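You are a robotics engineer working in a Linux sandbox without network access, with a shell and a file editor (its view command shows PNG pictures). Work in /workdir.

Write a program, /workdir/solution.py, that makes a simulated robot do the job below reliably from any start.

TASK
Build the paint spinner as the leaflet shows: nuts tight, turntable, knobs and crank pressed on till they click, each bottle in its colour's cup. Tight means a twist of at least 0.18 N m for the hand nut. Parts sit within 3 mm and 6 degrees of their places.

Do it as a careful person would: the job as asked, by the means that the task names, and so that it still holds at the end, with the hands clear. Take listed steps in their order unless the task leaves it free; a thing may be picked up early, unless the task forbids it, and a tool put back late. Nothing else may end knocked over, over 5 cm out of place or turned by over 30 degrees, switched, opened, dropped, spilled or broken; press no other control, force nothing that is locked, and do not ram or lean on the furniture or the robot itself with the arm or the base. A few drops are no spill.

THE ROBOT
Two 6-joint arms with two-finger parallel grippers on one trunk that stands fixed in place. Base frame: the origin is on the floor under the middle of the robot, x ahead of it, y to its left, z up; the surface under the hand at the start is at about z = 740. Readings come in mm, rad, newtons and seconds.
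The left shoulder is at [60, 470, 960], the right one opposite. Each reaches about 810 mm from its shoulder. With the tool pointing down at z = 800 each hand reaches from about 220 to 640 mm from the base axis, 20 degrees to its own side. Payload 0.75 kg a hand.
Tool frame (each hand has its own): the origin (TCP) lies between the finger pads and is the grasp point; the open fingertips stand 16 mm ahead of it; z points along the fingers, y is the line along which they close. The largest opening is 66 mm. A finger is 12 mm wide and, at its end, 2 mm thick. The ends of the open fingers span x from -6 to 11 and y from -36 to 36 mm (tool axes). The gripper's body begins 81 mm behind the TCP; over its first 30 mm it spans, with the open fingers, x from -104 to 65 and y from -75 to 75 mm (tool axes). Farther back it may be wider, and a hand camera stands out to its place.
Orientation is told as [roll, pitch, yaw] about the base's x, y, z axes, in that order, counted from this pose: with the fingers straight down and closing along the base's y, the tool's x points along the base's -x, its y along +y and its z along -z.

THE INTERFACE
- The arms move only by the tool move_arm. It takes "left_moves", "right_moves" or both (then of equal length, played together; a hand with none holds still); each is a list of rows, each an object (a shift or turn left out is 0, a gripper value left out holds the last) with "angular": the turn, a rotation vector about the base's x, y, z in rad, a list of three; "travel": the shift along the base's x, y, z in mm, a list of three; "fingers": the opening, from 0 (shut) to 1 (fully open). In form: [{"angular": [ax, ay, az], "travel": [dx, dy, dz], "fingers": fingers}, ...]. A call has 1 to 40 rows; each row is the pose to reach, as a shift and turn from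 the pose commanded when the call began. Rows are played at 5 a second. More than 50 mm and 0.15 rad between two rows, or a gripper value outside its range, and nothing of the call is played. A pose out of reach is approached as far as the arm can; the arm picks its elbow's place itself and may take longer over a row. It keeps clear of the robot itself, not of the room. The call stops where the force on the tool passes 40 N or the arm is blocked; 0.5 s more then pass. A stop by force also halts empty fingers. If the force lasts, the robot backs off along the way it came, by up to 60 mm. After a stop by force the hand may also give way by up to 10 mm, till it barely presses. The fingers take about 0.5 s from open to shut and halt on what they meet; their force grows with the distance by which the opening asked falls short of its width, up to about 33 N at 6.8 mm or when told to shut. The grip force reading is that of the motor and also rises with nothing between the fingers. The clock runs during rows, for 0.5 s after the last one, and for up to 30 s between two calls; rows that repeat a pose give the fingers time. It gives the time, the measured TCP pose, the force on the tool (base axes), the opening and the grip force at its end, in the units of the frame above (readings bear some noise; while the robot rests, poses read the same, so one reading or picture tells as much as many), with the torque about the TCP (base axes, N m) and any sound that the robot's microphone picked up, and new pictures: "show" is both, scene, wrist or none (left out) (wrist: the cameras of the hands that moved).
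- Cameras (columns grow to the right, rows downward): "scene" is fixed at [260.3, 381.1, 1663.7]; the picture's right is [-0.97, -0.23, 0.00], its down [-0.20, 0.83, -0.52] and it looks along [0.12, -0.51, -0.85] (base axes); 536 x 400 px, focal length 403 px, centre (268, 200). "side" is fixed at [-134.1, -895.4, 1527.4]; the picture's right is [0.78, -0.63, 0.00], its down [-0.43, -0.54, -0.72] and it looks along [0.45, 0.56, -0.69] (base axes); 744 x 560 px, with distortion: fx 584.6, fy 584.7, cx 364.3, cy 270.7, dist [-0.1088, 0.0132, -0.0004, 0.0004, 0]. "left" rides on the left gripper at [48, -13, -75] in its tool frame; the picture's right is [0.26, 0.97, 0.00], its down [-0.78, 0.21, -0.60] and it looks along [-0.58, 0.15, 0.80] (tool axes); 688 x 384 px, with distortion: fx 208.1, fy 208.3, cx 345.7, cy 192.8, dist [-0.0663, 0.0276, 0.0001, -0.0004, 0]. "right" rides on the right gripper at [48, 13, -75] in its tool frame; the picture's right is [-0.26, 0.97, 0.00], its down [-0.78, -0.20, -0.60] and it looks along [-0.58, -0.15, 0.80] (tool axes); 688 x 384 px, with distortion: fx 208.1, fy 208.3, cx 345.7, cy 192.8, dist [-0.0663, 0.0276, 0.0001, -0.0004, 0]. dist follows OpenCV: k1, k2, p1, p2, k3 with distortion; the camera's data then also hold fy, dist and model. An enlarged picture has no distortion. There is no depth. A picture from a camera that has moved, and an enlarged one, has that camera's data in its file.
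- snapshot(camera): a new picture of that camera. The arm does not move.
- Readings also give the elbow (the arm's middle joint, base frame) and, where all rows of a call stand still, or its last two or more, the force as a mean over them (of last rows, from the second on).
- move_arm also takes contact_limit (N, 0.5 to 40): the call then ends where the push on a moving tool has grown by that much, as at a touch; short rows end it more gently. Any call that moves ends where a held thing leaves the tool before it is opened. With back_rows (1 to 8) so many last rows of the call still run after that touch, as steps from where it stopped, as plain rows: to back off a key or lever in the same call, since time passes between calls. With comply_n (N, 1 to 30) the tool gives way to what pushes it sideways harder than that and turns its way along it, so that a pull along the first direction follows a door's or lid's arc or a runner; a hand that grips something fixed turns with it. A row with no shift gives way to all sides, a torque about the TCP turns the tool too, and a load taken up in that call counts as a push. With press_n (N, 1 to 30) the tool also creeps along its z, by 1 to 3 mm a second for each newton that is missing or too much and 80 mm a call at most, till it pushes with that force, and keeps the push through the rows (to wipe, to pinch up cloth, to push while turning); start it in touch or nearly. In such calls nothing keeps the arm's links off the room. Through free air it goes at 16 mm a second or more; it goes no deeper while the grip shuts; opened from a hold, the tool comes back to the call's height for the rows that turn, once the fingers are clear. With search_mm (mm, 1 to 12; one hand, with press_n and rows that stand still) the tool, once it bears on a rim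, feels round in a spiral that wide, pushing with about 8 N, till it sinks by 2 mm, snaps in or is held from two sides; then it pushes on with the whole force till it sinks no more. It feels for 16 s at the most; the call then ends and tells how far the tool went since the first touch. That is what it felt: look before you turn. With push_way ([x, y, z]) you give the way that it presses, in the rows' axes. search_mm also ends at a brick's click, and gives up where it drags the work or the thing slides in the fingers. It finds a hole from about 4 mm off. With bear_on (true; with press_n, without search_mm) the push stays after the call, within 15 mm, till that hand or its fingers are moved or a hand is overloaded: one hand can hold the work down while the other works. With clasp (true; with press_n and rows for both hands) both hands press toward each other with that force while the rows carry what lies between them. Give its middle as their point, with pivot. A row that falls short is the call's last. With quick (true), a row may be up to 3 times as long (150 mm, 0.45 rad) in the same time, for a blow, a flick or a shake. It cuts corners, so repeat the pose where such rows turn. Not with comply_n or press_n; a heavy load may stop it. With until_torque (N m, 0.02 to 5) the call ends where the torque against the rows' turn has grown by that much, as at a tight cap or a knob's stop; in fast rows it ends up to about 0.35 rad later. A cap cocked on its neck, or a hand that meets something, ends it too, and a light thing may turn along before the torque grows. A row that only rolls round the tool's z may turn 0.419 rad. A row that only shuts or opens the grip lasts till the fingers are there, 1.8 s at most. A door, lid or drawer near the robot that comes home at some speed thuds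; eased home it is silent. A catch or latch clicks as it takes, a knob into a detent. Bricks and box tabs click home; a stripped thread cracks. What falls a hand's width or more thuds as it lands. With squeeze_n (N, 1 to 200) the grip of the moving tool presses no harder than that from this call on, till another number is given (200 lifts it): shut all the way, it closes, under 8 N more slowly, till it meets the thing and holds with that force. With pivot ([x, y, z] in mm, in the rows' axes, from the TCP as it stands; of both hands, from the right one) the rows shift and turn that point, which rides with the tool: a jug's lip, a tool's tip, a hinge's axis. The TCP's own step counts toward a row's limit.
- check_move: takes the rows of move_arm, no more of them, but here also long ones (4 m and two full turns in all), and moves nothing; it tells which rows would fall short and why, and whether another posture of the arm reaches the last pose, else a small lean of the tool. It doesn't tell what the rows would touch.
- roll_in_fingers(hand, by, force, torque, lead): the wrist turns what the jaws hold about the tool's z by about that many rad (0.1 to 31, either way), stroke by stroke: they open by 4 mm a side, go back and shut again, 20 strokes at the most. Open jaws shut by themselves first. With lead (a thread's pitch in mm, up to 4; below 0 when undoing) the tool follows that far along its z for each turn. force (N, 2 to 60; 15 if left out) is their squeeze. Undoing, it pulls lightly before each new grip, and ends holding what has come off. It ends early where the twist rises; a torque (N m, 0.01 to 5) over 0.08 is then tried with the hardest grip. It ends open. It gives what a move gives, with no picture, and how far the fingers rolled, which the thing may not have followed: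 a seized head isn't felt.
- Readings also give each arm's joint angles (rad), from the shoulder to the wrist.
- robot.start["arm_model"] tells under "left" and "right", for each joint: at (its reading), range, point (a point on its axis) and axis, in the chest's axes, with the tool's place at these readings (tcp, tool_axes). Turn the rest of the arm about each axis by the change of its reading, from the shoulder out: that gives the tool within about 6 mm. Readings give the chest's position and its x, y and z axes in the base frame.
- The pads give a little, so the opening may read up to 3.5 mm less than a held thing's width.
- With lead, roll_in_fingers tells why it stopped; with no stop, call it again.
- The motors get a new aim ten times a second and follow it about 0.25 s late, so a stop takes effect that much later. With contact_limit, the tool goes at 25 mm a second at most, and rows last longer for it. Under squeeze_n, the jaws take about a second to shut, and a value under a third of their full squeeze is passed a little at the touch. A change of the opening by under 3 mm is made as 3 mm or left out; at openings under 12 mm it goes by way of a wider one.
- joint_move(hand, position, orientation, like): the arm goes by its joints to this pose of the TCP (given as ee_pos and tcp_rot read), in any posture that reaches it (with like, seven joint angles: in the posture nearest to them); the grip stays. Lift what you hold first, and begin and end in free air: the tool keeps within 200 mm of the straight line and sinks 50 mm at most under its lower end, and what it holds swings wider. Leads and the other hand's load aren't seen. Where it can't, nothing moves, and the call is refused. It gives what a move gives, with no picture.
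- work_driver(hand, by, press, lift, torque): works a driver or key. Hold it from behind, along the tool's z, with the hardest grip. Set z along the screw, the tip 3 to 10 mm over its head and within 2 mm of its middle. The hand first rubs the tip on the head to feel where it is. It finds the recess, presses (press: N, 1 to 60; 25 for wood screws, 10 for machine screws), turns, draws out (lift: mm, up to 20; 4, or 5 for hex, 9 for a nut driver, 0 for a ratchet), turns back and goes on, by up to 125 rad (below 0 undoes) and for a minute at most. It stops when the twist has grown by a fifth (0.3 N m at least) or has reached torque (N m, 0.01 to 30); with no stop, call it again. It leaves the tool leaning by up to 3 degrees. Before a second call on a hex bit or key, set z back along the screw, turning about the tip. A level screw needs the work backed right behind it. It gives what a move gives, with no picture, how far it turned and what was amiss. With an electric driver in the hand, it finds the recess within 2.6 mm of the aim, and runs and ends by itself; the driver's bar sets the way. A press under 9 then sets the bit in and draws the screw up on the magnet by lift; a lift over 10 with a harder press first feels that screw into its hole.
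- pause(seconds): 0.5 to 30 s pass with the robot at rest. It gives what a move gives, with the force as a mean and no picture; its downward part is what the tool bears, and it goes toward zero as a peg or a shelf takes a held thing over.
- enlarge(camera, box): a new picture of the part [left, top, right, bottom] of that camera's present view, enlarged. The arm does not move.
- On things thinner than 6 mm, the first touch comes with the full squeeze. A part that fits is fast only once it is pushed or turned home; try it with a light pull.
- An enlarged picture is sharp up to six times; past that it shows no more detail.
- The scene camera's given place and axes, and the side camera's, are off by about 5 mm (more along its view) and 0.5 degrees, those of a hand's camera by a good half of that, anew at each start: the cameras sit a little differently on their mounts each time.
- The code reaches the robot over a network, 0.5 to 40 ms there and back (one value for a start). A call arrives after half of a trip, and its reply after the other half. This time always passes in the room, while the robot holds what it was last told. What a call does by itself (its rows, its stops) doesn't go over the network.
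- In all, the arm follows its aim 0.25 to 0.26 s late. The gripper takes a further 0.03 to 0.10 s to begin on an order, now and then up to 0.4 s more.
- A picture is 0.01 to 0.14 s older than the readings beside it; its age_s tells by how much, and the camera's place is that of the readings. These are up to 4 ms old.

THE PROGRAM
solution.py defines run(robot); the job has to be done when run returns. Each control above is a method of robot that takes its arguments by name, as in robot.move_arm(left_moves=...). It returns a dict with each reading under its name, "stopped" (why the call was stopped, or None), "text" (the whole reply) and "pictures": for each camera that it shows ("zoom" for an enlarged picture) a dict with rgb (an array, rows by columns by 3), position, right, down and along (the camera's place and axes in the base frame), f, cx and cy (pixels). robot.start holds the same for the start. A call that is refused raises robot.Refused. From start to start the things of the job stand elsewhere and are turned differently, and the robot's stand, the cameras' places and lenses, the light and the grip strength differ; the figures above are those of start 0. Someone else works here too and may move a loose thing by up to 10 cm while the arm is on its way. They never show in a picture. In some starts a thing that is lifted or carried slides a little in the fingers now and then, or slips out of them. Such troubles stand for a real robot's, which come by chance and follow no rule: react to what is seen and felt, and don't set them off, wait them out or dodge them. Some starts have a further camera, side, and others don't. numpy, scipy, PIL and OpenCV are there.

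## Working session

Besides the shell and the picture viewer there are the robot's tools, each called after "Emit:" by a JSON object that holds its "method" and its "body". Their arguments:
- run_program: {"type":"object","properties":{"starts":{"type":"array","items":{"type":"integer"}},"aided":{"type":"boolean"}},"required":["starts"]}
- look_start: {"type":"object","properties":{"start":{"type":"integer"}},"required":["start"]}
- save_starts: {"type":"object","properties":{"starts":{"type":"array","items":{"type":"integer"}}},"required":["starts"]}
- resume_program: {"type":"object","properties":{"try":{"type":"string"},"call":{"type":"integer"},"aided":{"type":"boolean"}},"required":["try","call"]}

Start 0 reads:
t: 0.0
left_ee_pos: [280.7, 75.2, 1050.9]
left_tcp_rot: [0.012, 0.005, 0.0]
left_force: [0.4, 0.1, 0.7]
left_moment: [-0.01, 0.01, -0.01]
left_grip_width: 66.0
left_finger_force: 0.1
left_joint angles: [1.061, 0.34, 0.0, 1.138, 0.0, 1.677, 1.061]
left_elbow: [135.8, 334.1, 1222.9]
right_ee_pos: [459.7, -375.1, 1031.2]
right_tcp_rot: [-0.005, 0.011, 0.002]
right_force: [-0.5, 0.4, 0.5]
right_moment: [-0.01, -0.01, -0.01]
right_grip_width: 66.0
right_finger_force: 0.0
right_joint angles: [0.234, 0.183, 0.0, 1.431, -0.003, 1.539, 0.232]
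right_elbow: [170.1, -444.0, 1243.9]
chest position: [0.0, -0.1, 960.0]
chest axes: [[1.0, 0.0002, 0.0], [-0.0002, 1.0, 0.0], [0.0, 0.0, 1.0]]
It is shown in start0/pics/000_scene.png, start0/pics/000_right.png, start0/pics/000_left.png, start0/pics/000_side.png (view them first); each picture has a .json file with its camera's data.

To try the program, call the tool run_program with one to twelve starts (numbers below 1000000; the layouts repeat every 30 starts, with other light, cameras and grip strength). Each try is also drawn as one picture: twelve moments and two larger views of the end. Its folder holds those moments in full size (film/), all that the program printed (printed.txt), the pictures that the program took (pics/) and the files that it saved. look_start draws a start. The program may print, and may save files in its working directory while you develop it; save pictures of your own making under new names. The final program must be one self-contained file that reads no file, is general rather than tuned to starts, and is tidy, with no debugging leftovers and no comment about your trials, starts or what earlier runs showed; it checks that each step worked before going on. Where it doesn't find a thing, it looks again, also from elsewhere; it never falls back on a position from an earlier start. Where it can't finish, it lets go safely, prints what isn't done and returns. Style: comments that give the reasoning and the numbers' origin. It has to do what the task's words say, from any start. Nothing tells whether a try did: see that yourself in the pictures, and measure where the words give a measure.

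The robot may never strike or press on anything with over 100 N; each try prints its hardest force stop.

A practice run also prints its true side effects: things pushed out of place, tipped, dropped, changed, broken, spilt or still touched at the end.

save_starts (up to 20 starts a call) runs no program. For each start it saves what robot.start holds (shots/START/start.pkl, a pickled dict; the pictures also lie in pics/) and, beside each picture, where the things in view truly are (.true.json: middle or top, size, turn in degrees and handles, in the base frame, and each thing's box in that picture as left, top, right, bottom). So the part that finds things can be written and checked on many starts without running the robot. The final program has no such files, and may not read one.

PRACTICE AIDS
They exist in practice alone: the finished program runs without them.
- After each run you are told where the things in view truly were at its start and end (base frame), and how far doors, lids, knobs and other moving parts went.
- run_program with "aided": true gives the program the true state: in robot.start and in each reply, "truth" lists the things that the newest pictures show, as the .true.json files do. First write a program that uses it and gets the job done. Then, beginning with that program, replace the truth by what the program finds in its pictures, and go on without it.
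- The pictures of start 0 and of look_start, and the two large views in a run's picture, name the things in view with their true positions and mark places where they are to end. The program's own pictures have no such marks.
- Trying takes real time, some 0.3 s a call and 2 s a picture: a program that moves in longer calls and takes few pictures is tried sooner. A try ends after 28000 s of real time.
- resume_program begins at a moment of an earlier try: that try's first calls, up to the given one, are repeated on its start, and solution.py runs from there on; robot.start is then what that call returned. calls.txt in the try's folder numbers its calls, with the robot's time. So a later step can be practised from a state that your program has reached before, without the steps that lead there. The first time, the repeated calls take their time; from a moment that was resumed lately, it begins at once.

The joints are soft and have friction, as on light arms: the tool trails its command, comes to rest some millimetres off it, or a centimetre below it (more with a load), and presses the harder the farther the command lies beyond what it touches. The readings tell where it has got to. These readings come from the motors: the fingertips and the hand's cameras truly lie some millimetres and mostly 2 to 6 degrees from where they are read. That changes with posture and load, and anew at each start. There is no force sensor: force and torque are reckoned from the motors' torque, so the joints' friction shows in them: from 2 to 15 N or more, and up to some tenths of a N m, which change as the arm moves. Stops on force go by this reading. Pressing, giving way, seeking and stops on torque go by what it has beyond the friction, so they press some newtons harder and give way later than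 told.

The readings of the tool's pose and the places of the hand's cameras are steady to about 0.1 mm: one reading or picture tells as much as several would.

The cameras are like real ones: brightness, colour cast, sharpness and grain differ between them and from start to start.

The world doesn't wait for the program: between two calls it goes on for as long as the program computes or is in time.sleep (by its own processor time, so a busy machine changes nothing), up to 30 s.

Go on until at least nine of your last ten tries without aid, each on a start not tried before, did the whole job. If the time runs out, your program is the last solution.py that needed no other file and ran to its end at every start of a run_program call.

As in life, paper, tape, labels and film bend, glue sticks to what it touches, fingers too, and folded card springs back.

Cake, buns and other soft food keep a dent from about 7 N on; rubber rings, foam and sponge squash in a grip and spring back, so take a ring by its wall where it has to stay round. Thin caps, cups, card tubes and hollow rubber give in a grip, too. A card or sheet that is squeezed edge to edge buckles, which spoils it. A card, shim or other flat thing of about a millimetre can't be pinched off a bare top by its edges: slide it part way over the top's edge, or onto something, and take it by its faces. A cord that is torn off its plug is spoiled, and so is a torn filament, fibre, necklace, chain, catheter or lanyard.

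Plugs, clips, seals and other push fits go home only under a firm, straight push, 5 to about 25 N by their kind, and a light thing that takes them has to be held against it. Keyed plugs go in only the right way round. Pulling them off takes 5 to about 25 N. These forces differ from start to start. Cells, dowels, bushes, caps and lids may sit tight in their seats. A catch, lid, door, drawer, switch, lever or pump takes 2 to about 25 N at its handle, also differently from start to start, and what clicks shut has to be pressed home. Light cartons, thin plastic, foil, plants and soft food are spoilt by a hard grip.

```bash
cd /workdir; ls -laR . | head -50; nproc; free -g; python3 -c "import sys,numpy,scipy,cv2;print(sys.version,numpy.__version__,scipy.__version__,cv2.__version__)"
```

```text
.:
total 16
drwxr-xr-x  4 agent agent 4096 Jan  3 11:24 .
drwxr-xr-x 22 root  root  4096 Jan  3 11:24 ..
drwxr-xr-x  2 agent agent 4096 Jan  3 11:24 pics
drwxr-xr-x  3 agent agent 4096 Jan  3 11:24 start0

./pics:
total 8
drwxr-xr-x 2 agent agent 4096 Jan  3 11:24 .
drwxr-xr-x 4 agent agent 4096 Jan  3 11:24 ..

./start0:
total 12
drwxr-xr-x 3 agent agent 4096 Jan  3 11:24 .
drwxr-xr-x 4 agent agent 4096 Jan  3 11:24 ..
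drwxr-xr-x 2 agent agent 4096 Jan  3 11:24 pics

./start0/pics:
total 1604
drwxr-xr-x 2 agent agent   4096 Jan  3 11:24 .
drwxr-xr-x 3 agent agent   4096 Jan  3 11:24 ..
-rw-r--r-- 1 agent agent    273 Jan  1  1970 000_left.json
-rw-r--r-- 1 agent agent 377792 Jan  1  1970 000_left.png
-rw-r--r-- 1 agent agent    278 Jan  1  1970 000_right.json
-rw-r--r-- 1 agent agent 324012 Jan  1  1970 000_right.png
-rw-r--r-- 1 agent agent    193 Jan  1  1970 000_scene.json
-rw-r--r-- 1 agent agent 317143 Jan  1  1970 000_scene.png
-rw-r--r-- 1 agent agent    275 Jan  1  1970 000_side.json
-rw-r--r-- 1 agent agent 589248 Jan  1  1970 000_side.png
2
               total        used        free      shared  buff/cache   available
Mem:               3           0           3           0           0           3
Swap:              0           0           0
3.13.15 (main, Aug  5 2026, 12:25:43) [GCC 15.3.0] 2.3.5 1.16.1 4.12.0
```

View /workdir/start0/pics/000_scene.png

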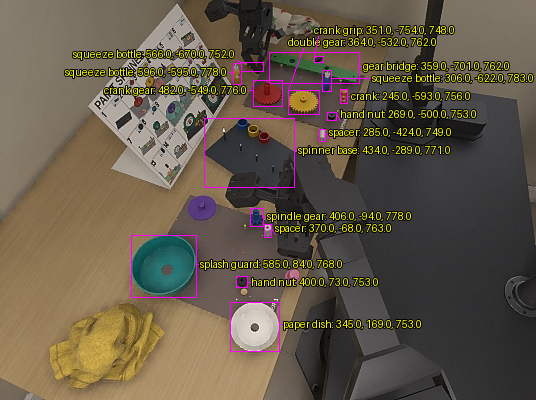

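View /workdir/start0/pics/000_side.png

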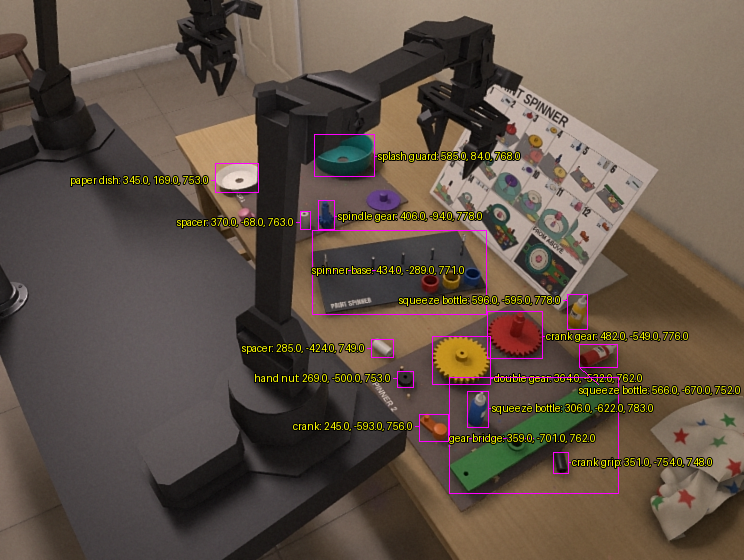

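View /workdir/start0/pics/000_left.png

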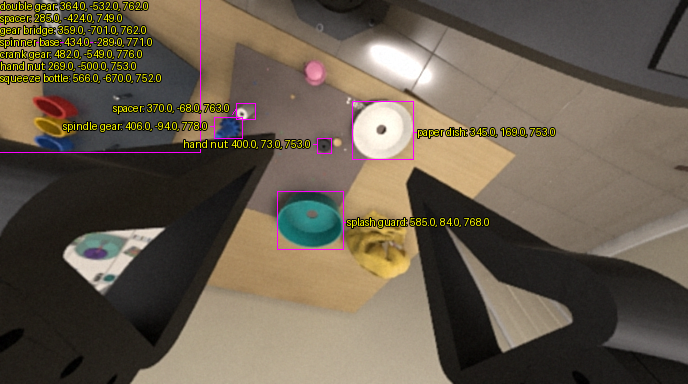

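View /workdir/start0/pics/000_right.png

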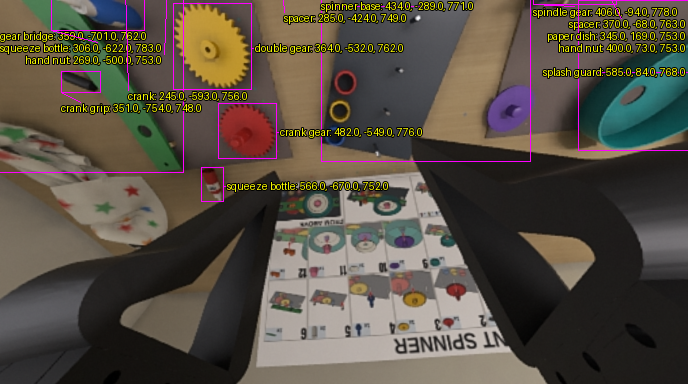

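Emit:
{"method": "save_starts", "body": {"starts": [0,1,2,3,4,5,6,7,8,9,10,11,12,13,14,15,16,17,18,19]}}

```text
shots/0: start.pkl, pics/000_scene.true.json, pics/000_right.true.json, pics/000_left.true.json, pics/000_side.true.json
shots/1: start.pkl, pics/000_scene.true.json, pics/000_right.true.json, pics/000_left.true.json, pics/000_side.true.json
shots/2: start.pkl, pics/000_scene.true.json, pics/000_right.true.json, pics/000_left.true.json, pics/000_side.true.json
shots/3: start.pkl, pics/000_scene.true.json, pics/000_right.true.json, pics/000_left.true.json, pics/000_side.true.json
shots/4: start.pkl, pics/000_scene.true.json, pics/000_right.true.json, pics/000_left.true.json, pics/000_side.true.json
shots/5: start.pkl, pics/000_scene.true.json, pics/000_right.true.json, pics/000_left.true.json, pics/000_side.true.json
shots/6: start.pkl, pics/000_scene.true.json, pics/000_right.true.json, pics/000_left.true.json, pics/000_side.true.json
shots/7: start.pkl, pics/000_scene.true.json, pics/000_right.true.json, pics/000_left.true.json, pics/000_side.true.json
shots/8: start.pkl, pics/000_scene.true.json, pics/000_right.true.json, pics/000_left.true.json, pics/000_side.true.json
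shots/9: start.pkl, pics/000_scene.true.json, pics/000_right.true.json, pics/000_left.true.json, pics/000_side.true.json
shots/10: start.pkl, pics/000_scene.true.json, pics/000_right.true.json, pics/000_left.true.json, pics/000_side.true.json
shots/11: start.pkl, pics/000_scene.true.json, pics/000_right.true.json, pics/000_left.true.json, pics/000_side.true.json
shots/12: start.pkl, pics/000_scene.true.json, pics/000_right.true.json, pics/000_left.true.json, pics/000_side.true.json
shots/13: start.pkl, pics/000_scene.true.json, pics/000_right.true.json, pics/000_left.true.json, pics/000_side.true.json
shots/14: start.pkl, pics/000_scene.true.json, pics/000_right.true.json, pics/000_left.true.json, pics/000_side.true.json
shots/15: start.pkl, pics/000_scene.true.json, pics/000_right.true.json, pics/000_left.true.json, pics/000_side.true.json
shots/16: start.pkl, pics/000_scene.true.json, pics/000_right.true.json, pics/000_left.true.json, pics/000_side.true.json
shots/17: start.pkl, pics/000_scene.true.json, pics/000_right.true.json, pics/000_left.true.json, pics/000_side.true.json
shots/18: start.pkl, pics/000_scene.true.json, pics/000_right.true.json, pics/000_left.true.json, pics/000_side.true.json
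shots/19: start.pkl, pics/000_scene.true.json, pics/000_right.true.json, pics/000_left.true.json, pics/000_side.true.json
```

```bash
cd /workdir; cat start0/pics/*.json; ls shots | head; ls -R shots/0
```

```text
{"position": [233.0, 61.3, 1126.3], "right": [-0.2566, 0.9664, 0.0132], "down": [0.7787, 0.1987, 0.5952], "along": [0.5725, 0.163, -0.8035], "f": 208.1, "cx": 345.7, "cy": 192.8, "fy": 208.3, "dist": [-0.0663, 0.0276, 0.0001, -0.0004, 0], "model": "radial", "age_s": 0.028}{"position": [413.1, -361.7, 1104.5], "right": [0.2534, 0.9674, -0.0081], "down": [0.7821, -0.1998, 0.5902], "along": [0.5693, -0.1559, -0.8072], "f": 208.1, "cx": 345.7, "cy": 192.8, "fy": 208.3, "dist": [-0.0663, 0.0276, 0.0001, -0.0004, 0], "model": "radial", "age_s": 0.033}{"position": [260.3, 381.1, 1663.7], "right": [-0.9726, -0.2324, 0.0], "down": [-0.1983, 0.8302, -0.521], "along": [0.121, -0.5067, -0.8536], "f": 402.8, "cx": 268.0, "cy": 200.0, "age_s": 0.1}{"position": [-134.1, -895.4, 1527.4], "right": [0.7801, -0.6257, 0.0], "down": [-0.433, -0.5398, -0.7219], "along": [0.4517, 0.5631, -0.692], "f": 584.6, "cx": 364.3, "cy": 270.7, "fy": 584.7, "dist": [-0.1088, 0.0132, -0.0004, 0.0004, 0], "model": "radial", "age_s": 0.088}0
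1
10
11
12
13
14
15
16
17
shots/0:
pics
start.pkl

shots/0/pics:
000_left.json
000_left.png
000_left.true.json
000_right.json
000_right.png
000_right.true.json
000_scene.json
000_scene.png
000_scene.true.json
000_side.json
000_side.png
000_side.true.json
```

```bash
cd /workdir; cat shots/0/pics/000_scene.true.json; echo; python3 -c "
import pickle
d=pickle.load(open('shots/0/start.pkl','rb'))
for k,v in d.items():
    if k=='pictures':
        for c,p in v.items(): print(c,{a:(b if a!='rgb' else b.shape) for a,b in p.items()})
    else: print(k,repr(v)[:3000])
"
```

```text
{"time_s": 0.0, "things": [{"name": "spinner base", "centre": [434.0, -289.0, 771.0], "size": [310.0, 170.0, 63.0], "yaw": -26.0, "tilt": 0, "foot_top_z": [740.0, 803.0], "box": [204, 118, 294, 187]}, {"name": "crank gear", "centre": [482.0, -549.0, 776.0], "size": [95.0, 94.0, 60.0], "yaw": -98.0, "tilt": 0, "foot_top_z": [746.0, 806.0], "box": [253, 80, 282, 106]}, {"name": "double gear", "centre": [364.0, -532.0, 762.0], "size": [95.0, 94.0, 33.0], "yaw": -98.0, "tilt": 0, "foot_top_z": [746.0, 779.0], "box": [288, 90, 319, 114]}, {"name": "spindle gear", "centre": [406.0, -94.0, 778.0], "size": [34.0, 35.0, 64.0], "yaw": -11.0, "tilt": 0, "foot_top_z": [746.0, 810.0], "box": [250, 208, 263, 226]}, {"name": "spacer", "centre": [370.0, -68.0, 763.0], "size": [18.0, 17.0, 34.0], "yaw": -98.0, "tilt": 0, "foot_top_z": [746.0, 780.0], "box": [264, 224, 271, 237]}, {"name": "spacer", "centre": [285.0, -424.0, 749.0], "size": [18.0, 17.0, 34.0], "yaw": 7.0, "tilt": 90, "foot_top_z": [737.0, 760.0], "box": [319, 129, 325, 141]}, {"name": "gear bridge", "centre": [359.0, -701.0, 762.0], "size": [300.0, 46.0, 12.0], "yaw": -8.0, "tilt": 0, "foot_top_z": [756.0, 768.0], "box": [269, 52, 359, 83]}, {"name":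 "splash guard", "centre": [585.0, 84.0, 768.0], "size": [150.0, 146.0, 44.0], "yaw": -172.0, "tilt": 0, "foot_top_z": [746.0, 790.0], "box": [131, 235, 196, 297]}, {"name": "paper dish", "centre": [345.0, 169.0, 753.0], "size": [109.0, 106.0, 14.0], "yaw": -98.0, "tilt": 0, "foot_top_z": [746.0, 760.0], "box": [230, 302, 279, 351]}, {"name": "squeeze bottle", "centre": [566.0, -670.0, 752.0], "size": [24.0, 24.0, 75.0], "yaw": -104.0, "tilt": 90, "foot_top_z": [738.0, 766.0], "box": [241, 62, 263, 71]}, {"name": "squeeze bottle", "centre": [596.0, -595.0, 778.0], "size": [24.0, 24.0, 75.0], "yaw": -102.0, "tilt": 0, "foot_top_z": [740.0, 815.0], "box": [233, 63, 241, 84]}, {"name": "squeeze bottle", "centre": [306.0, -622.0, 783.0], "size": [24.0, 24.0, 75.0], "yaw": 49.0, "tilt": 0, "foot_top_z": [746.0, 821.0], "box": [322, 70, 331, 91]}, {"name": "hand nut", "centre": [400.0, 73.0, 753.0], "size": [26.0, 26.0, 15.0], "yaw": -21.0, "tilt": 0, "foot_top_z": [746.0, 761.0], "box": [236, 276, 247, 287]}, {"name": "hand nut", "centre": [269.0, -500.0, 753.0], "size": [26.0, 26.0, 15.0], "yaw": -142.0, "tilt": 0, "foot_top_z": [746.0, 761.0], "box": [327, 112, 336, 120]}, {"name": "crank", "centre": [245.0, -593.0, 756.0], "size": [47.0, 21.0, 21.0], "yaw": 94.0, "tilt": 0, "foot_top_z": [746.0, 767.0], "box": [340, 89, 347, 103]}, {"name": "crank grip", "centre": [351.0, -754.0, 748.0], "size": [16.0, 16.0, 28.0], "yaw": 49.0, "tilt": 90, "foot_top_z": [740.0, 756.0], "box": [314, 56, 323, 62]}]}
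stopped None
text 't: 0.0\nleft_ee_pos: [280.7, 75.2, 1050.9]\nleft_tcp_rot: [0.012, 0.005, 0.0]\nleft_force: [0.4, 0.1, 0.7]\nleft_moment: [-0.01, 0.01, -0.01]\nleft_grip_width: 66.0\nleft_finger_force: 0.1\nleft_joint angles: [1.061, 0.34, 0.0, 1.138, 0.0, 1.677, 1.061]\nleft_elbow: [135.8, 334.1, 1222.9]\nright_ee_pos: [459.7, -375.1, 1031.2]\nright_tcp_rot: [-0.005, 0.011, 0.002]\nright_force: [-0.5, 0.4, 0.5]\nright_moment: [-0.01, -0.01, -0.01]\nright_grip_width: 66.0\nright_finger_force: 0.0\nright_joint angles: [0.234, 0.183, 0.0, 1.431, -0.003, 1.539, 0.232]\nright_elbow: [170.1, -444.0, 1243.9]\nchest position: [0.0, -0.1, 960.0]\nchest axes: [[1.0, 0.0002, 0.0], [-0.0002, 1.0, 0.0], [0.0, 0.0, 1.0]]'
t 0.0
left_ee_pos [280.7, 75.2, 1050.9]
left_tcp_rot [0.012, 0.005, 0.0]
left_force [0.4, 0.1, 0.7]
left_moment [-0.01, 0.01, -0.01]
left_grip_width 66.0
left_finger_force 0.1
left_joint angles [1.061, 0.34, 0.0, 1.138, 0.0, 1.677, 1.061]
left_elbow [135.8, 334.1, 1222.9]
right_ee_pos [459.7, -375.1, 1031.2]
right_tcp_rot [-0.005, 0.011, 0.002]
right_force [-0.5, 0.4, 0.5]
right_moment [-0.01, -0.01, -0.01]
right_grip_width 66.0
right_finger_force 0.0
right_joint angles [0.234, 0.183, 0.0, 1.431, -0.003, 1.539, 0.232]
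right_elbow [170.1, -444.0, 1243.9]
chest position [0.0, -0.1, 960.0]
chest axes [[1.0, 0.0002, 0.0], [-0.0002, 1.0, 0.0], [0.0, 0.0, 1.0]]
scene {'position': array([ 260.3,  381.1, 1663.7]), 'right': array([-0.9726, -0.2324,  0.    ]), 'down': array([-0.1983,  0.8302, -0.521 ]), 'along': array([ 0.121 , -0.5067, -0.8536]), 'f': 402.8, 'cx': 268.0, 'cy': 200.0, 'age_s': 0.1, 'rgb': (400, 536, 3)}
right {'position': array([ 413.1, -361.7, 1104.5]), 'right': array([ 0.2534,  0.9674, -0.0081]), 'down': array([ 0.7821, -0.1998,  0.5902]), 'along': array([ 0.5693, -0.1559, -0.8072]), 'f': 208.1, 'cx': 345.7, 'cy': 192.8, 'fy': 208.3, 'dist': array([-0.0663,  0.0276,  0.0001, -0.0004,  0.    ]), 'model': 'radial', 'age_s': 0.033, 'rgb': (384, 688, 3)}
left {'position': array([ 233. ,   61.3, 1126.3]), 'right': array([-0.2566,  0.9664,  0.0132]), 'down': array([0.7787, 0.1987, 0.5952]), 'along': array([ 0.5725,  0.163 , -0.8035]), 'f': 208.1, 'cx': 345.7, 'cy': 192.8, 'fy': 208.3, 'dist': array([-0.0663,  0.0276,  0.0001, -0.0004,  0.    ]), 'model': 'radial', 'age_s': 0.028, 'rgb': (384, 688, 3)}
side {'position': array([-134.1, -895.4, 1527.4]), 'right': array([ 0.7801, -0.6257,  0.    ]), 'down': array([-0.433 , -0.5398, -0.7219]), 'along': array([ 0.4517,  0.5631, -0.692 ]), 'f': 584.6, 'cx': 364.3, 'cy': 270.7, 'fy': 584.7, 'dist': array([-0.1088,  0.0132, -0.0004,  0.0004,  0.    ]), 'model': 'radial', 'age_s': 0.088, 'rgb': (560, 744, 3)}
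arm_model {'left': {'at': [1.06133, 0.34034, 0.0, 1.1383, -0.00017, 1.67691, 1.06064], 'range': [[-3.05433, 3.05433], [-1.81514, 1.22173], [0.0, 0.0], [0.03491, 3.10669], [-3.05433, 3.05433], [-1.8326, 2.19911], [-3.05433, 3.05433]], 'point': [[60.0, 470.0, -48.1], [60.0, 470.0, 0.0], [60.0, 470.0, 0.0], [136.2, 333.6, 262.9], [233.3, 159.7, 281.3], [281.9, 72.8, 290.5], [281.2, 74.1, 185.8]], 'axis': [[0.0, 0.0, -1.0], [0.873, 0.4877, 0.0], [0.0, 0.0, 0.0], [0.873, 0.4877, 0.0], [-0.4856, 0.8693, -0.092], [0.873, 0.4877, 0.0001], [0.0067, -0.0123, 0.9999]], 'slides': [False, False, False, False, False, False, False], 'tcp': [280.6, 75.2, 90.8], 'tool_axes': [[-1.0, -0.0002, 0.0059], [-0.0001, 0.9999, 0.0123], [-0.0059, 0.0123, -0.9999]]}, 'right': {'at': [0.23422, 0.18361, 0.0, 1.43117, -0.00314, 1.53903, 0.23126], 'range': [[-3.05433, 3.05433], [-1.81514, 1.22173], [0.0, 0.0], [0.03491, 3.10669], [-3.05433, 3.05433], [-1.8326, 2.19911], [-3.05433, 3.05433]], 'point': [[60.0, -470.0, -48.0], [60.0, -470.0, 0.0], [60.0, -470.0, 0.0], [170.2, -443.7, 284.1], [364.6, -397.3, 275.3], [461.7, -374.2, 270.9], [460.6, -374.8, 166.2]], 'axis': [[0.0, 0.0, 1.0], [-0.232, 0.9727, 0.0], [0.0, 0.0, 0.0], [-0.232, 0.9727, 0.0], [0.9718, 0.2318, -0.0438], [-0.2322, 0.9727, -0.0031], [-0.0111, -0.0059, -0.9999]], 'slides': [False, False, False, False, False, False, False], 'tcp': [459.6, -375.3, 71.2], 'tool_axes': [[-0.9999, -0.0022, 0.0103], [-0.0022, 1.0, -0.0058], [-0.0103, -0.0059, -0.9999]]}}
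```

Emit:
{"method": "save_starts", "body": {"starts": [20,21,22,23,24,25,26,27,28,29]}}

```text
shots/20: start.pkl, pics/000_scene.true.json, pics/000_right.true.json, pics/000_left.true.json, pics/000_side.true.json
shots/21: start.pkl, pics/000_scene.true.json, pics/000_right.true.json, pics/000_left.true.json, pics/000_side.true.json
shots/22: start.pkl, pics/000_scene.true.json, pics/000_right.true.json, pics/000_left.true.json, pics/000_side.true.json
shots/23: start.pkl, pics/000_scene.true.json, pics/000_right.true.json, pics/000_left.true.json, pics/000_side.true.json
shots/24: start.pkl, pics/000_scene.true.json, pics/000_right.true.json, pics/000_left.true.json, pics/000_side.true.json
shots/25: start.pkl, pics/000_scene.true.json, pics/000_right.true.json, pics/000_left.true.json, pics/000_side.true.json
shots/26: start.pkl, pics/000_scene.true.json, pics/000_right.true.json, pics/000_left.true.json, pics/000_side.true.json
shots/27: start.pkl, pics/000_scene.true.json, pics/000_right.true.json, pics/000_left.true.json, pics/000_side.true.json
shots/28: start.pkl, pics/000_scene.true.json, pics/000_right.true.json, pics/000_left.true.json, pics/000_side.true.json
shots/29: start.pkl, pics/000_scene.true.json, pics/000_right.true.json, pics/000_left.true.json, pics/000_side.true.json
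```

```bash
cd /workdir; cat > solution.py <<'E'
import numpy as np, cv2
def run(robot):
    def sv(n,p): cv2.imwrite(n+'.png',p['rgb'][:,:,::-1]); print(n,{k:(v if k!='rgb' else v.shape) for k,v in p.items()})
    r=robot.enlarge(camera='right',box=[250,165,540,370]); print(r['text']); sv('z_all',r['pictures']['zoom'])
    for i,(x,y) in enumerate([(255,270),(345,270),(435,270),(255,215),(345,215),(420,215),(265,170),(355,170)]):
        r=robot.enlarge(camera='right',box=[x,y,x+114,y+64]); sv('z%d'%i,r['pictures']['zoom'])
    r=robot.enlarge(camera='side',box=[430,90,670,320]); sv('z_side',r['pictures']['zoom'])
    r=robot.enlarge(camera='side',box=[300,210,500,330]); sv('z_base',r['pictures']['zoom'])
    r=robot.enlarge(camera='side',box=[350,280,630,510]); sv('z_m2',r['pictures']['zoom'])
    r=robot.enlarge(camera='scene',box=[120,180,320,360]); sv('z_m1',r['pictures']['zoom'])
E
python3 - <<'E'
import json,glob
for s in range(30):
    T={}
    for f in glob.glob(f'shots/{s}/pics/*.true.json'):
        for t in json.load(open(f))['things']:
            T[(t['name'],tuple(t['centre']))]=t
    print('start',s,len(T))
    if s<4:
      for k in sorted(T):
        t=T[k]; print('  ',{a:b for a,b in t.items() if a!='box'})
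E
```

```text
start 0 16
   {'name': 'crank', 'centre': [245.0, -593.0, 756.0], 'size': [47.0, 21.0, 21.0], 'yaw': 94.0, 'tilt': 0, 'foot_top_z': [746.0, 767.0]}
   {'name': 'crank gear', 'centre': [482.0, -549.0, 776.0], 'size': [95.0, 94.0, 60.0], 'yaw': -98.0, 'tilt': 0, 'foot_top_z': [746.0, 806.0]}
   {'name': 'crank grip', 'centre': [351.0, -754.0, 748.0], 'size': [16.0, 16.0, 28.0], 'yaw': 49.0, 'tilt': 90, 'foot_top_z': [740.0, 756.0]}
   {'name': 'double gear', 'centre': [364.0, -532.0, 762.0], 'size': [95.0, 94.0, 33.0], 'yaw': -98.0, 'tilt': 0, 'foot_top_z': [746.0, 779.0]}
   {'name': 'gear bridge', 'centre': [359.0, -701.0, 762.0], 'size': [300.0, 46.0, 12.0], 'yaw': -8.0, 'tilt': 0, 'foot_top_z': [756.0, 768.0]}
   {'name': 'hand nut', 'centre': [269.0, -500.0, 753.0], 'size': [26.0, 26.0, 15.0], 'yaw': -142.0, 'tilt': 0, 'foot_top_z': [746.0, 761.0]}
   {'name': 'hand nut', 'centre': [400.0, 73.0, 753.0], 'size': [26.0, 26.0, 15.0], 'yaw': -21.0, 'tilt': 0, 'foot_top_z': [746.0, 761.0]}
   {'name': 'paper dish', 'centre': [345.0, 169.0, 753.0], 'size': [109.0, 106.0, 14.0], 'yaw': -98.0, 'tilt': 0, 'foot_top_z': [746.0, 760.0]}
   {'name': 'spacer', 'centre': [285.0, -424.0, 749.0], 'size': [18.0, 17.0, 34.0], 'yaw': 7.0, 'tilt': 90, 'foot_top_z': [737.0, 760.0]}
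   {'name': 'spacer', 'centre': [370.0, -68.0, 763.0], 'size': [18.0, 17.0, 34.0], 'yaw': -98.0, 'tilt': 0, 'foot_top_z': [746.0, 780.0]}
   {'name': 'spindle gear', 'centre': [406.0, -94.0, 778.0], 'size': [34.0, 35.0, 64.0], 'yaw': -11.0, 'tilt': 0, 'foot_top_z': [746.0, 810.0]}
   {'name': 'spinner base', 'centre': [434.0, -289.0, 771.0], 'size': [310.0, 170.0, 63.0], 'yaw': -26.0, 'tilt': 0, 'foot_top_z': [740.0, 803.0]}
   {'name': 'splash guard', 'centre': [585.0, 84.0, 768.0], 'size': [150.0, 146.0, 44.0], 'yaw': -172.0, 'tilt': 0, 'foot_top_z': [746.0, 790.0]}
   {'name': 'squeeze bottle', 'centre': [306.0, -622.0, 783.0], 'size': [24.0, 24.0, 75.0], 'yaw': 49.0, 'tilt': 0, 'foot_top_z': [746.0, 821.0]}
   {'name': 'squeeze bottle', 'centre': [566.0, -670.0, 752.0], 'size': [24.0, 24.0, 75.0], 'yaw': -104.0, 'tilt': 90, 'foot_top_z': [738.0, 766.0]}
   {'name': 'squeeze bottle', 'centre': [596.0, -595.0, 778.0], 'size': [24.0, 24.0, 75.0], 'yaw': -102.0, 'tilt': 0, 'foot_top_z': [740.0, 815.0]}
start 1 16
   {'name': 'crank', 'centre': [270.0, -570.0, 756.0], 'size': [47.0, 21.0, 21.0], 'yaw': -10.0, 'tilt': 0, 'foot_top_z': [746.0, 767.0]}
   {'name': 'crank gear', 'centre': [497.0, -532.0, 776.0], 'size': [95.0, 94.0, 60.0], 'yaw': -100.0, 'tilt': 0, 'foot_top_z': [746.0, 806.0]}
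   {'name': 'crank grip', 'centre': [253.0, -613.0, 754.0], 'size': [16.0, 16.0, 28.0], 'yaw': -136.0, 'tilt': 90, 'foot_top_z': [746.0, 762.0]}
   {'name': 'double gear', 'centre': [379.0, -512.0, 762.0], 'size': [95.0, 94.0, 33.0], 'yaw': -100.0, 'tilt': 0, 'foot_top_z': [746.0, 779.0]}
   {'name': 'gear bridge', 'centre': [370.0, -681.0, 762.0], 'size': [300.0, 46.0, 12.0], 'yaw': -10.0, 'tilt': 0, 'foot_top_z': [756.0, 768.0]}
   {'name': 'hand nut', 'centre': [283.0, -509.0, 753.0], 'size': [26.0, 26.0, 15.0], 'yaw': 98.0, 'tilt': 0, 'foot_top_z': [746.0, 761.0]}
   {'name': 'hand nut', 'centre': [357.0, -16.0, 753.0], 'size': [26.0, 26.0, 15.0], 'yaw': -9.0, 'tilt': 0, 'foot_top_z': [746.0, 761.0]}
   {'name': 'paper dish', 'centre': [344.0, 114.0, 753.0], 'size': [109.0, 106.0, 14.0], 'yaw': 0.0, 'tilt': 0, 'foot_top_z': [746.0, 760.0]}
   {'name': 'spacer', 'centre': [312.0, -406.0, 757.0], 'size': [18.0, 17.0, 34.0], 'yaw': 7.0, 'tilt': 0, 'foot_top_z': [740.0, 774.0]}
   {'name': 'spacer', 'centre': [394.0, -43.0, 763.0], 'size': [18.0, 17.0, 34.0], 'yaw': -95.0, 'tilt': 0, 'foot_top_z': [746.0, 780.0]}
   {'name': 'spindle gear', 'centre': [481.0, -78.0, 778.0], 'size': [34.0, 35.0, 64.0], 'yaw': -92.0, 'tilt': 0, 'foot_top_z': [746.0, 810.0]}
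   {'name': 'spinner base', 'centre': [432.0, -273.0, 771.0], 'size': [310.0, 170.0, 63.0], 'yaw': 161.0, 'tilt': 0, 'foot_top_z': [740.0, 803.0]}
   {'name': 'splash guard', 'centre': [564.0, 96.0, 768.0], 'size': [150.0, 146.0, 44.0], 'yaw': -95.0, 'tilt': 0, 'foot_top_z': [746.0, 790.0]}
   {'name': 'squeeze bottle', 'centre': [345.0, -582.0, 783.0], 'size': [24.0, 24.0, 75.0], 'yaw': 85.0, 'tilt': 0, 'foot_top_z': [746.0, 821.0]}
   {'name': 'squeeze bottle', 'centre': [513.0, -613.0, 783.0], 'size': [24.0, 24.0, 75.0], 'yaw': -54.0, 'tilt': 0, 'foot_top_z': [746.0, 821.0]}
   {'name': 'squeeze bottle', 'centre': [622.0, -580.0, 778.0], 'size': [24.0, 24.0, 75.0], 'yaw': -118.0, 'tilt': 0, 'foot_top_z': [740.0, 815.0]}
start 2 16
   {'name': 'crank', 'centre': [337.0, -512.0, 756.0], 'size': [47.0, 21.0, 21.0], 'yaw': -85.0, 'tilt': 0, 'foot_top_z': [746.0, 767.0]}
   {'name': 'crank gear', 'centre': [594.0, -414.0, 776.0], 'size': [95.0, 94.0, 60.0], 'yaw': -85.0, 'tilt': 0, 'foot_top_z': [746.0, 806.0]}
   {'name': 'crank grip', 'centre': [378.0, -449.0, 754.0], 'size': [16.0, 16.0, 28.0], 'yaw': 56.0, 'tilt': 90, 'foot_top_z': [746.0, 762.0]}
   {'name': 'double gear', 'centre': [474.0, -425.0, 762.0], 'size': [95.0, 94.0, 33.0], 'yaw': -85.0, 'tilt': 0, 'foot_top_z': [746.0, 779.0]}
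   {'name': 'gear bridge', 'centre': [509.0, -590.0, 762.0], 'size': [300.0, 46.0, 12.0], 'yaw': 5.0, 'tilt': 0, 'foot_top_z': [756.0, 768.0]}
   {'name': 'hand nut', 'centre': [306.0, 106.0, 753.0], 'size': [26.0, 26.0, 15.0], 'yaw': -147.0, 'tilt': 0, 'foot_top_z': [746.0, 761.0]}
   {'name': 'hand nut', 'centre': [417.0, -529.0, 753.0], 'size': [26.0, 26.0, 15.0], 'yaw': 16.0, 'tilt': 0, 'foot_top_z': [746.0, 761.0]}
   {'name': 'paper dish', 'centre': [308.0, 241.0, 753.0], 'size': [109.0, 106.0, 14.0], 'yaw': -69.0, 'tilt': 0, 'foot_top_z': [746.0, 760.0]}
   {'name': 'spacer', 'centre': [379.0, 24.0, 763.0], 'size': [18.0, 17.0, 34.0], 'yaw': -85.0, 'tilt': 0, 'foot_top_z': [746.0, 780.0]}
   {'name': 'spacer', 'centre': [400.0, -315.0, 757.0], 'size': [18.0, 17.0, 34.0], 'yaw': -17.0, 'tilt': 0, 'foot_top_z': [740.0, 774.0]}
   {'name': 'spindle gear', 'centre': [338.0, 14.0, 778.0], 'size': [34.0, 35.0, 64.0], 'yaw': 5.0, 'tilt': 0, 'foot_top_z': [746.0, 810.0]}
   {'name': 'spinner base', 'centre': [476.0, -147.0, 771.0], 'size': [310.0, 170.0, 63.0], 'yaw': -5.0, 'tilt': 0, 'foot_top_z': [740.0, 803.0]}
   {'name': 'splash guard', 'centre': [515.0, 216.0, 768.0], 'size': [150.0, 146.0, 44.0], 'yaw': -86.0, 'tilt': 0, 'foot_top_z': [746.0, 790.0]}
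   {'name': 'squeeze bottle', 'centre': [513.0, -519.0, 783.0], 'size': [24.0, 24.0, 75.0], 'yaw': -85.0, 'tilt': 0, 'foot_top_z': [746.0, 821.0]}
   {'name': 'squeeze bottle', 'centre': [702.0, -467.0, 778.0], 'size': [24.0, 24.0, 75.0], 'yaw': -160.0, 'tilt': 0, 'foot_top_z': [740.0, 815.0]}
   {'name': 'squeeze bottle', 'centre': [758.0, -484.0, 778.0], 'size': [24.0, 24.0, 75.0], 'yaw': 71.0, 'tilt': 0, 'foot_top_z': [740.0, 815.0]}
start 3 16
   {'name': 'crank', 'centre': [409.0, -508.0, 756.0], 'size': [47.0, 21.0, 21.0], 'yaw': -169.0, 'tilt': 0, 'foot_top_z': [746.0, 767.0]}
   {'name': 'crank gear', 'centre': [664.0, -399.0, 776.0], 'size': [95.0, 94.0, 60.0], 'yaw': -84.0, 'tilt': 0, 'foot_top_z': [746.0, 806.0]}
   {'name': 'crank grip', 'centre': [466.0, -496.0, 754.0], 'size': [16.0, 16.0, 28.0], 'yaw': 114.0, 'tilt': 90, 'foot_top_z': [746.0, 762.0]}
   {'name': 'double gear', 'centre': [545.0, -411.0, 762.0], 'size': [95.0, 94.0, 33.0], 'yaw': -84.0, 'tilt': 0, 'foot_top_z': [746.0, 779.0]}
   {'name': 'gear bridge', 'centre': [583.0, -576.0, 762.0], 'size': [300.0, 46.0, 12.0], 'yaw': 6.0, 'tilt': 0, 'foot_top_z': [756.0, 768.0]}
   {'name': 'hand nut', 'centre': [494.0, -535.0, 753.0], 'size': [26.0, 26.0, 15.0], 'yaw': 105.0, 'tilt': 0, 'foot_top_z': [746.0, 761.0]}
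   {'name': 'hand nut', 'centre': [558.0, 146.0, 753.0], 'size': [26.0, 26.0, 15.0], 'yaw': -2.0, 'tilt': 0, 'foot_top_z': [746.0, 761.0]}
   {'name': 'paper dish', 'centre': [396.0, 249.0, 753.0], 'size': [109.0, 106.0, 14.0], 'yaw': 81.0, 'tilt': 0, 'foot_top_z': [746.0, 760.0]}
   {'name': 'spacer', 'centre': [342.0, 2.0, 757.0], 'size': [18.0, 17.0, 34.0], 'yaw': 10.0, 'tilt': 0, 'foot_top_z': [740.0, 774.0]}
   {'name': 'spacer', 'centre': [469.0, -397.0, 763.0], 'size': [18.0, 17.0, 34.0], 'yaw': 22.0, 'tilt': 0, 'foot_top_z': [746.0, 780.0]}
   {'name': 'spindle gear', 'centre': [554.0, 21.0, 778.0], 'size': [34.0, 35.0, 64.0], 'yaw': -175.0, 'tilt': 0, 'foot_top_z': [746.0, 810.0]}
   {'name': 'spinner base', 'centre': [557.0, -210.0, 771.0], 'size': [310.0, 170.0, 63.0], 'yaw': 6.0, 'tilt': 0, 'foot_top_z': [740.0, 803.0]}
   {'name': 'splash guard', 'centre': [663.0, 215.0, 768.0], 'size': [150.0, 146.0, 44.0], 'yaw': 102.0, 'tilt': 0, 'foot_top_z': [746.0, 790.0]}
   {'name': 'squeeze bottle', 'centre': [562.0, -498.0, 783.0], 'size': [24.0, 24.0, 75.0], 'yaw': 62.0, 'tilt': 0, 'foot_top_z': [746.0, 821.0]}
   {'name': 'squeeze bottle', 'centre': [648.0, -514.0, 783.0], 'size': [24.0, 24.0, 75.0], 'yaw': 146.0, 'tilt': 0, 'foot_top_z': [746.0, 821.0]}
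   {'name': 'squeeze bottle', 'centre': [758.0, -368.0, 778.0], 'size': [24.0, 24.0, 75.0], 'yaw': 113.0, 'tilt': 0, 'foot_top_z': [740.0, 815.0]}
start 4 16
start 5 16
start 6 16
start 7 16
start 8 16
start 9 16
start 10 16
start 11 16
start 12 16
start 13 16
start 14 16
start 15 16
start 16 16
start 17 16
start 18 16
start 19 16
start 20 16
start 21 16
start 22 16
start 23 16
start 24 16
start 25 16
start 26 16
start 27 16
start 28 16
start 29 16
```

Emit:
{"method": "run_program", "body": {"starts": [0], "aided": true}}

```text
start 0: the program ran to its end; ended at 1 s after 13 calls; force stops 0; side effects: none; picture: runs/003_start0/film.png
truly, at the start (base frame, mm): spinner base middle [434.0, -289.0, 771.0], turned -26.0 degrees; crank gear middle [482.0, -549.0, 776.0], turned -98.0 degrees; double gear middle [364.0, -532.0, 762.0], turned -98.0 degrees; spindle gear middle [406.0, -94.0, 778.0], turned -11.0 degrees; spacer middle [370.0, -68.0, 763.0], turned -98.0 degrees; spacer middle [285.0, -424.0, 749.0], turned 7.0 degrees; gear bridge middle [359.0, -701.0, 762.0], turned -8.0 degrees; splash guard middle [585.0, 84.0, 768.0], turned -172.0 degrees; paper dish middle [345.0, 169.0, 753.0], turned -98.0 degrees; squeeze bottle middle [566.0, -670.0, 752.0], turned -104.0 degrees; squeeze bottle middle [596.0, -595.0, 778.0], turned -102.0 degrees; squeeze bottle middle [306.0, -622.0, 783.0], turned 49.0 degrees; hand nut middle [400.0, 73.0, 753.0], turned -21.0 degrees; hand nut middle [269.0, -500.0, 753.0], turned -142.0 degrees; crank middle [245.0, -593.0, 756.0], turned 94.0 degrees; crank grip middle [351.0, -754.0, 748.0], turned 49.0 degrees
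truly, at the end (base frame, mm): spinner base middle [434.0, -289.0, 771.0], turned -26.0 degrees; crank gear middle [482.0, -549.0, 776.0], turned -98.0 degrees; double gear middle [364.0, -532.0, 762.0], turned -98.0 degrees; spindle gear middle [406.0, -94.0, 778.0], turned -11.0 degrees; spacer middle [370.0, -68.0, 763.0], turned -98.0 degrees; spacer middle [285.0, -424.0, 749.0], turned 7.0 degrees; gear bridge middle [359.0, -701.0, 762.0], turned -8.0 degrees; splash guard middle [585.0, 84.0, 768.0], turned -172.0 degrees; paper dish middle [345.0, 169.0, 753.0], turned -98.0 degrees; squeeze bottle middle [566.0, -670.0, 752.0], turned -104.0 degrees; squeeze bottle middle [596.0, -595.0, 778.0], turned -102.0 degrees; squeeze bottle middle [306.0, -622.0, 783.0], turned 49.0 degrees; hand nut middle [400.0, 73.0, 753.0], turned -21.0 degrees; hand nut middle [269.0, -500.0, 753.0], turned -142.0 degrees; crank middle [245.0, -593.0, 756.0], turned 94.0 degrees; crank grip middle [351.0, -754.0, 748.0], turned 49.0 degrees
821, -0.2   ,  0.5902]), 'along': array([ 0.5693, -0.156 , -0.8072]), 'f': 1165.5, 'cx': -505.4, 'cy': -440.5, 'age_s': 0.043, 'rgb': (382, 688, 3)}
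z3 {'position': array([ 413. , -361.8, 1104.6]), 'right': array([ 0.2536,  0.9673, -0.0081]), 'down': array([ 0.7821, -0.2   ,  0.5901]), 'along': array([ 0.5692, -0.156 , -0.8072]), 'f': 1211.6, 'cx': 544.6, 'cy': -129.7, 'age_s': 0.049, 'rgb': (382, 688, 3)}
z4 {'position': array([ 413. , -361.9, 1104.6]), 'right': array([ 0.2536,  0.9673, -0.0082]), 'down': array([ 0.7823, -0.2   ,  0.59  ]), 'along': array([ 0.569 , -0.1561, -0.8073]), 'f': 1201.5, 'cx': 9.8, 'cy': -128.5, 'age_s': 0.046, 'rgb': (382, 688, 3)}
z5 {'position': array([ 412.9, -361.9, 1104.6]), 'right': array([ 0.2536,  0.9673, -0.0084]), 'down': array([ 0.7825, -0.2   ,  0.5898]), 'along': array([ 0.5688, -0.1561, -0.8075]), 'f': 1181.3, 'cx': -426.2, 'cy': -127.0, 'age_s': 0.029, 'rgb': (382, 688, 3)}
z6 {'position': array([ 412.9, -361.9, 1104.6]), 'right': array([ 0.2536,  0.9673, -0.0085]), 'down': array([ 0.7826, -0.1999,  0.5896]), 'along': array([ 0.5686, -0.1562, -0.8076]), 'f': 1229.5, 'cx': 486.2, 'cy': 136.1, 'age_s': 0.045, 'rgb': (382, 688, 3)}
z7 {'position': array([ 412.9, -361.9, 1104.6]), 'right': array([ 0.2536,  0.9673, -0.0085]), 'down': array([ 0.7826, -0.1999,  0.5896]), 'along': array([ 0.5685, -0.1562, -0.8077]), 'f': 1214.1, 'cx': -51.5, 'cy': 136.1, 'age_s': 0.028, 'rgb': (382, 688, 3)}
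z_side {'position': array([-134.1, -895.4, 1527.4]), 'right': array([ 0.7801, -0.6257,  0.    ]), 'down': array([-0.433 , -0.5398, -0.7219]), 'along': array([ 0.4517,  0.5631, -0.692 ]), 'f': 1379.0, 'cx': -81.6, 'cy': 444.1, 'age_s': 0.099, 'rgb': (564, 744, 3)}
z_base {'position': array([-134.1, -895.4, 1527.4]), 'right': array([ 0.7801, -0.6257,  0.    ]), 'down': array([-0.433 , -0.5398, -0.7219]), 'along': array([ 0.4517,  0.5631, -0.692 ]), 'f': 2162.7, 'cx': 238.5, 'cy': 284.6, 'age_s': 0.092, 'rgb': (564, 744, 3)}
z_m2 {'position': array([-134.1, -895.4, 1527.4]), 'right': array([ 0.7801, -0.6257,  0.    ]), 'down': array([-0.433 , -0.5398, -0.7219]), 'along': array([ 0.4517,  0.5631, -0.692 ]), 'f': 1371.8, 'cx': 63.7, 'cy': -22.0, 'age_s': 0.085, 'rgb': (564, 744, 3)}
z_m1 {'position': array([ 260.3,  381.1, 1663.7]), 'right': array([-0.9726, -0.2324,  0.    ]), 'down': array([-0.1983,  0.8302, -0.521 ]), 'along': array([ 0.121 , -0.5067, -0.8536]), 'f': 895.1, 'cx': 374.7, 'cy': 44.4, 'age_s': 0.091, 'rgb': (400, 536, 3)}
```

```bash
cd /workdir; ls -R runs/003_start0 | head -70; cat runs/003_start0/calls.txt; head -c 3000 runs/003_start0/printed.txt
```

```text
runs/003_start0:
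calls.txt
film
film.png
pics
printed.txt
solution.py
z0.png
z1.png
z2.png
z3.png
z4.png
z5.png
z6.png
z7.png
z_all.png
z_base.png
z_m1.png
z_m2.png
z_side.png

runs/003_start0/film:
00_0s.png
01_0s.png
02_0s.png
03_0s.png
04_0s.png
05_0s.png
06_1s.png
07_1s.png
08_1s.png
09_1s.png
10_1s.png
11_1s.png

runs/003_start0/pics:
000_left.json
000_left.png
000_right.json
000_right.png
000_scene.json
000_scene.png
000_side.json
000_side.png
001_zoom.json
001_zoom.png
002_zoom.json
002_zoom.png
003_zoom.json
003_zoom.png
004_zoom.json
004_zoom.png
005_zoom.json
005_zoom.png
006_zoom.json
006_zoom.png
007_zoom.json
007_zoom.png
008_zoom.json
008_zoom.png
009_zoom.json
009_zoom.png
010_zoom.json
010_zoom.png
011_zoom.json
011_zoom.png
012_zoom.json
012_zoom.png
013_zoom.json
013_zoom.png
1 0.1 s enlarge
2 0.1 s enlarge
3 0.2 s enlarge
4 0.2 s enlarge
5 0.2 s enlarge
6 0.3 s enlarge
7 0.3 s enlarge
8 0.4 s enlarge
9 0.4 s enlarge
10 0.5 s enlarge
11 0.5 s enlarge
12 0.6 s enlarge
13 0.7 s enlarge
1.79 times; it has an f, cx and cy of its own
z_all {'position': array([ 413. , -361.8, 1104.5]), 'right': array([ 0.2536,  0.9673, -0.0081]), 'down': array([ 0.7821, -0.2   ,  0.5902]), 'along': array([ 0.5693, -0.156 , -0.8072]), 'f': 373.3, 'cx': 251.4, 'cy': 51.8, 'age_s': 0.026, 'rgb': (382, 688, 3)}
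z0 {'position': array([ 413. , -361.8, 1104.5]), 'right': array([ 0.2536,  0.9673, -0.0081]), 'down': array([ 0.7821, -0.2   ,  0.5902]), 'along': array([ 0.5693, -0.156 , -0.8072]), 'f': 1172.5, 'cx': 540.0, 'cy': -439.3, 'age_s': 0.043, 'rgb': (382, 688, 3)}
z1 {'position': array([ 413. , -361.8, 1104.5]), 'right': array([ 0.2536,  0.9673, -0.0081]), 'down': array([ 0.7821, -0.2   ,  0.5902]), 'along': array([ 0.5693, -0.156 , -0.8072]), 'f': 1160.8, 'cx': 17.7, 'cy': -434.1, 'age_s': 0.026, 'rgb': (382, 688, 3)}
z2 {'position': array([ 413. , -361.9, 1104.5]), 'right': array([ 0.2536,  0.9673, -0.0081]), 'down': array([ 0.7821, -0.2   ,  0.5902]), 'along': array([ 0.5693, -0.156 , -0.8072]), 'f': 1165.5, 'cx': -505.4, 'cy': -440.5, 'age_s': 0.043, 'rgb': (382, 688, 3)}
z3 {'position': array([ 413. , -361.8, 1104.6]), 'right': array([ 0.2536,  0.9673, -0.0081]), 'down': array([ 0.7821, -0.2   ,  0.5901]), 'along': array([ 0.5692, -0.156 , -0.8072]), 'f': 1211.6, 'cx': 544.6, 'cy': -129.7, 'age_s': 0.049, 'rgb': (382, 688, 3)}
z4 {'position': array([ 413. , -361.9, 1104.6]), 'right': array([ 0.2536,  0.9673, -0.0082]), 'down': array([ 0.7823, -0.2   ,  0.59  ]), 'along': array([ 0.569 , -0.1561, -0.8073]), 'f': 1201.5, 'cx': 9.8, 'cy': -128.5, 'age_s': 0.046, 'rgb': (382, 688, 3)}
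z5 {'position': array([ 412.9, -361.9, 1104.6]), 'right': array([ 0.2536,  0.9673, -0.0084]), 'down': array([ 0.7825, -0.2   ,  0.5898]), 'along': array([ 0.5688, -0.1561, -0.8075]), 'f': 1181.3, 'cx': -426.2, 'cy': -127.0, 'age_s': 0.029, 'rgb': (382, 688, 3)}
z6 {'position': array([ 412.9, -361.9, 1104.6]), 'right': array([ 0.2536,  0.9673, -0.0085]), 'down': array([ 0.7826, -0.1999,  0.5896]), 'along': array([ 0.5686, -0.1562, -0.8076]), 'f': 1229.5, 'cx': 486.2, 'cy': 136.1, 'age_s': 0.045, 'rgb': (382, 688, 3)}
z7 {'position': array([ 412.9, -361.9, 1104.6]), 'right': array([ 0.2536,  0.9673, -0.0085]), 'down': array([ 0.7826, -0.1999,  0.5896]), 'along': array([ 0.5685, -0.1562, -0.8077]), 'f': 1214.1, 'cx': -51.5, 'cy': 136.1, 'age_s': 0.028, 'rgb': (382, 688, 3)}
z_side {'position': array([-134.1, -895.4, 1527.4]), 'right': array([ 0.7801, -0.6257,  0.    ]), 'down': array([-0.433 , -0.5398, -0.7219]), 'along': array([ 0.4517,  0.5631, -0.692 ]), 'f': 1379.0, 'cx': -81.6, 'cy': 444.1, 'age_s': 0.099, 'rgb': (564, 744, 3)}
z_base {'position': array([-134.1, -895.4, 1527.4]), 'right': array([ 0.7801, -0.6257,  0.    ]), 'down': array([-0.433 , -0.5398, -0.7219]), 'along': array([ 0.4517,  0.5631, -0.692 ]), 'f': 2162.7, 'cx': 238.5, 'cy': 284.6, 'age_s': 0.092, 'rgb': (564, 744, 3)}
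z_m2 {'position': array([-134.1, -895.4, 1527.4]), 'right': array([ 0.7801, -0.6
```

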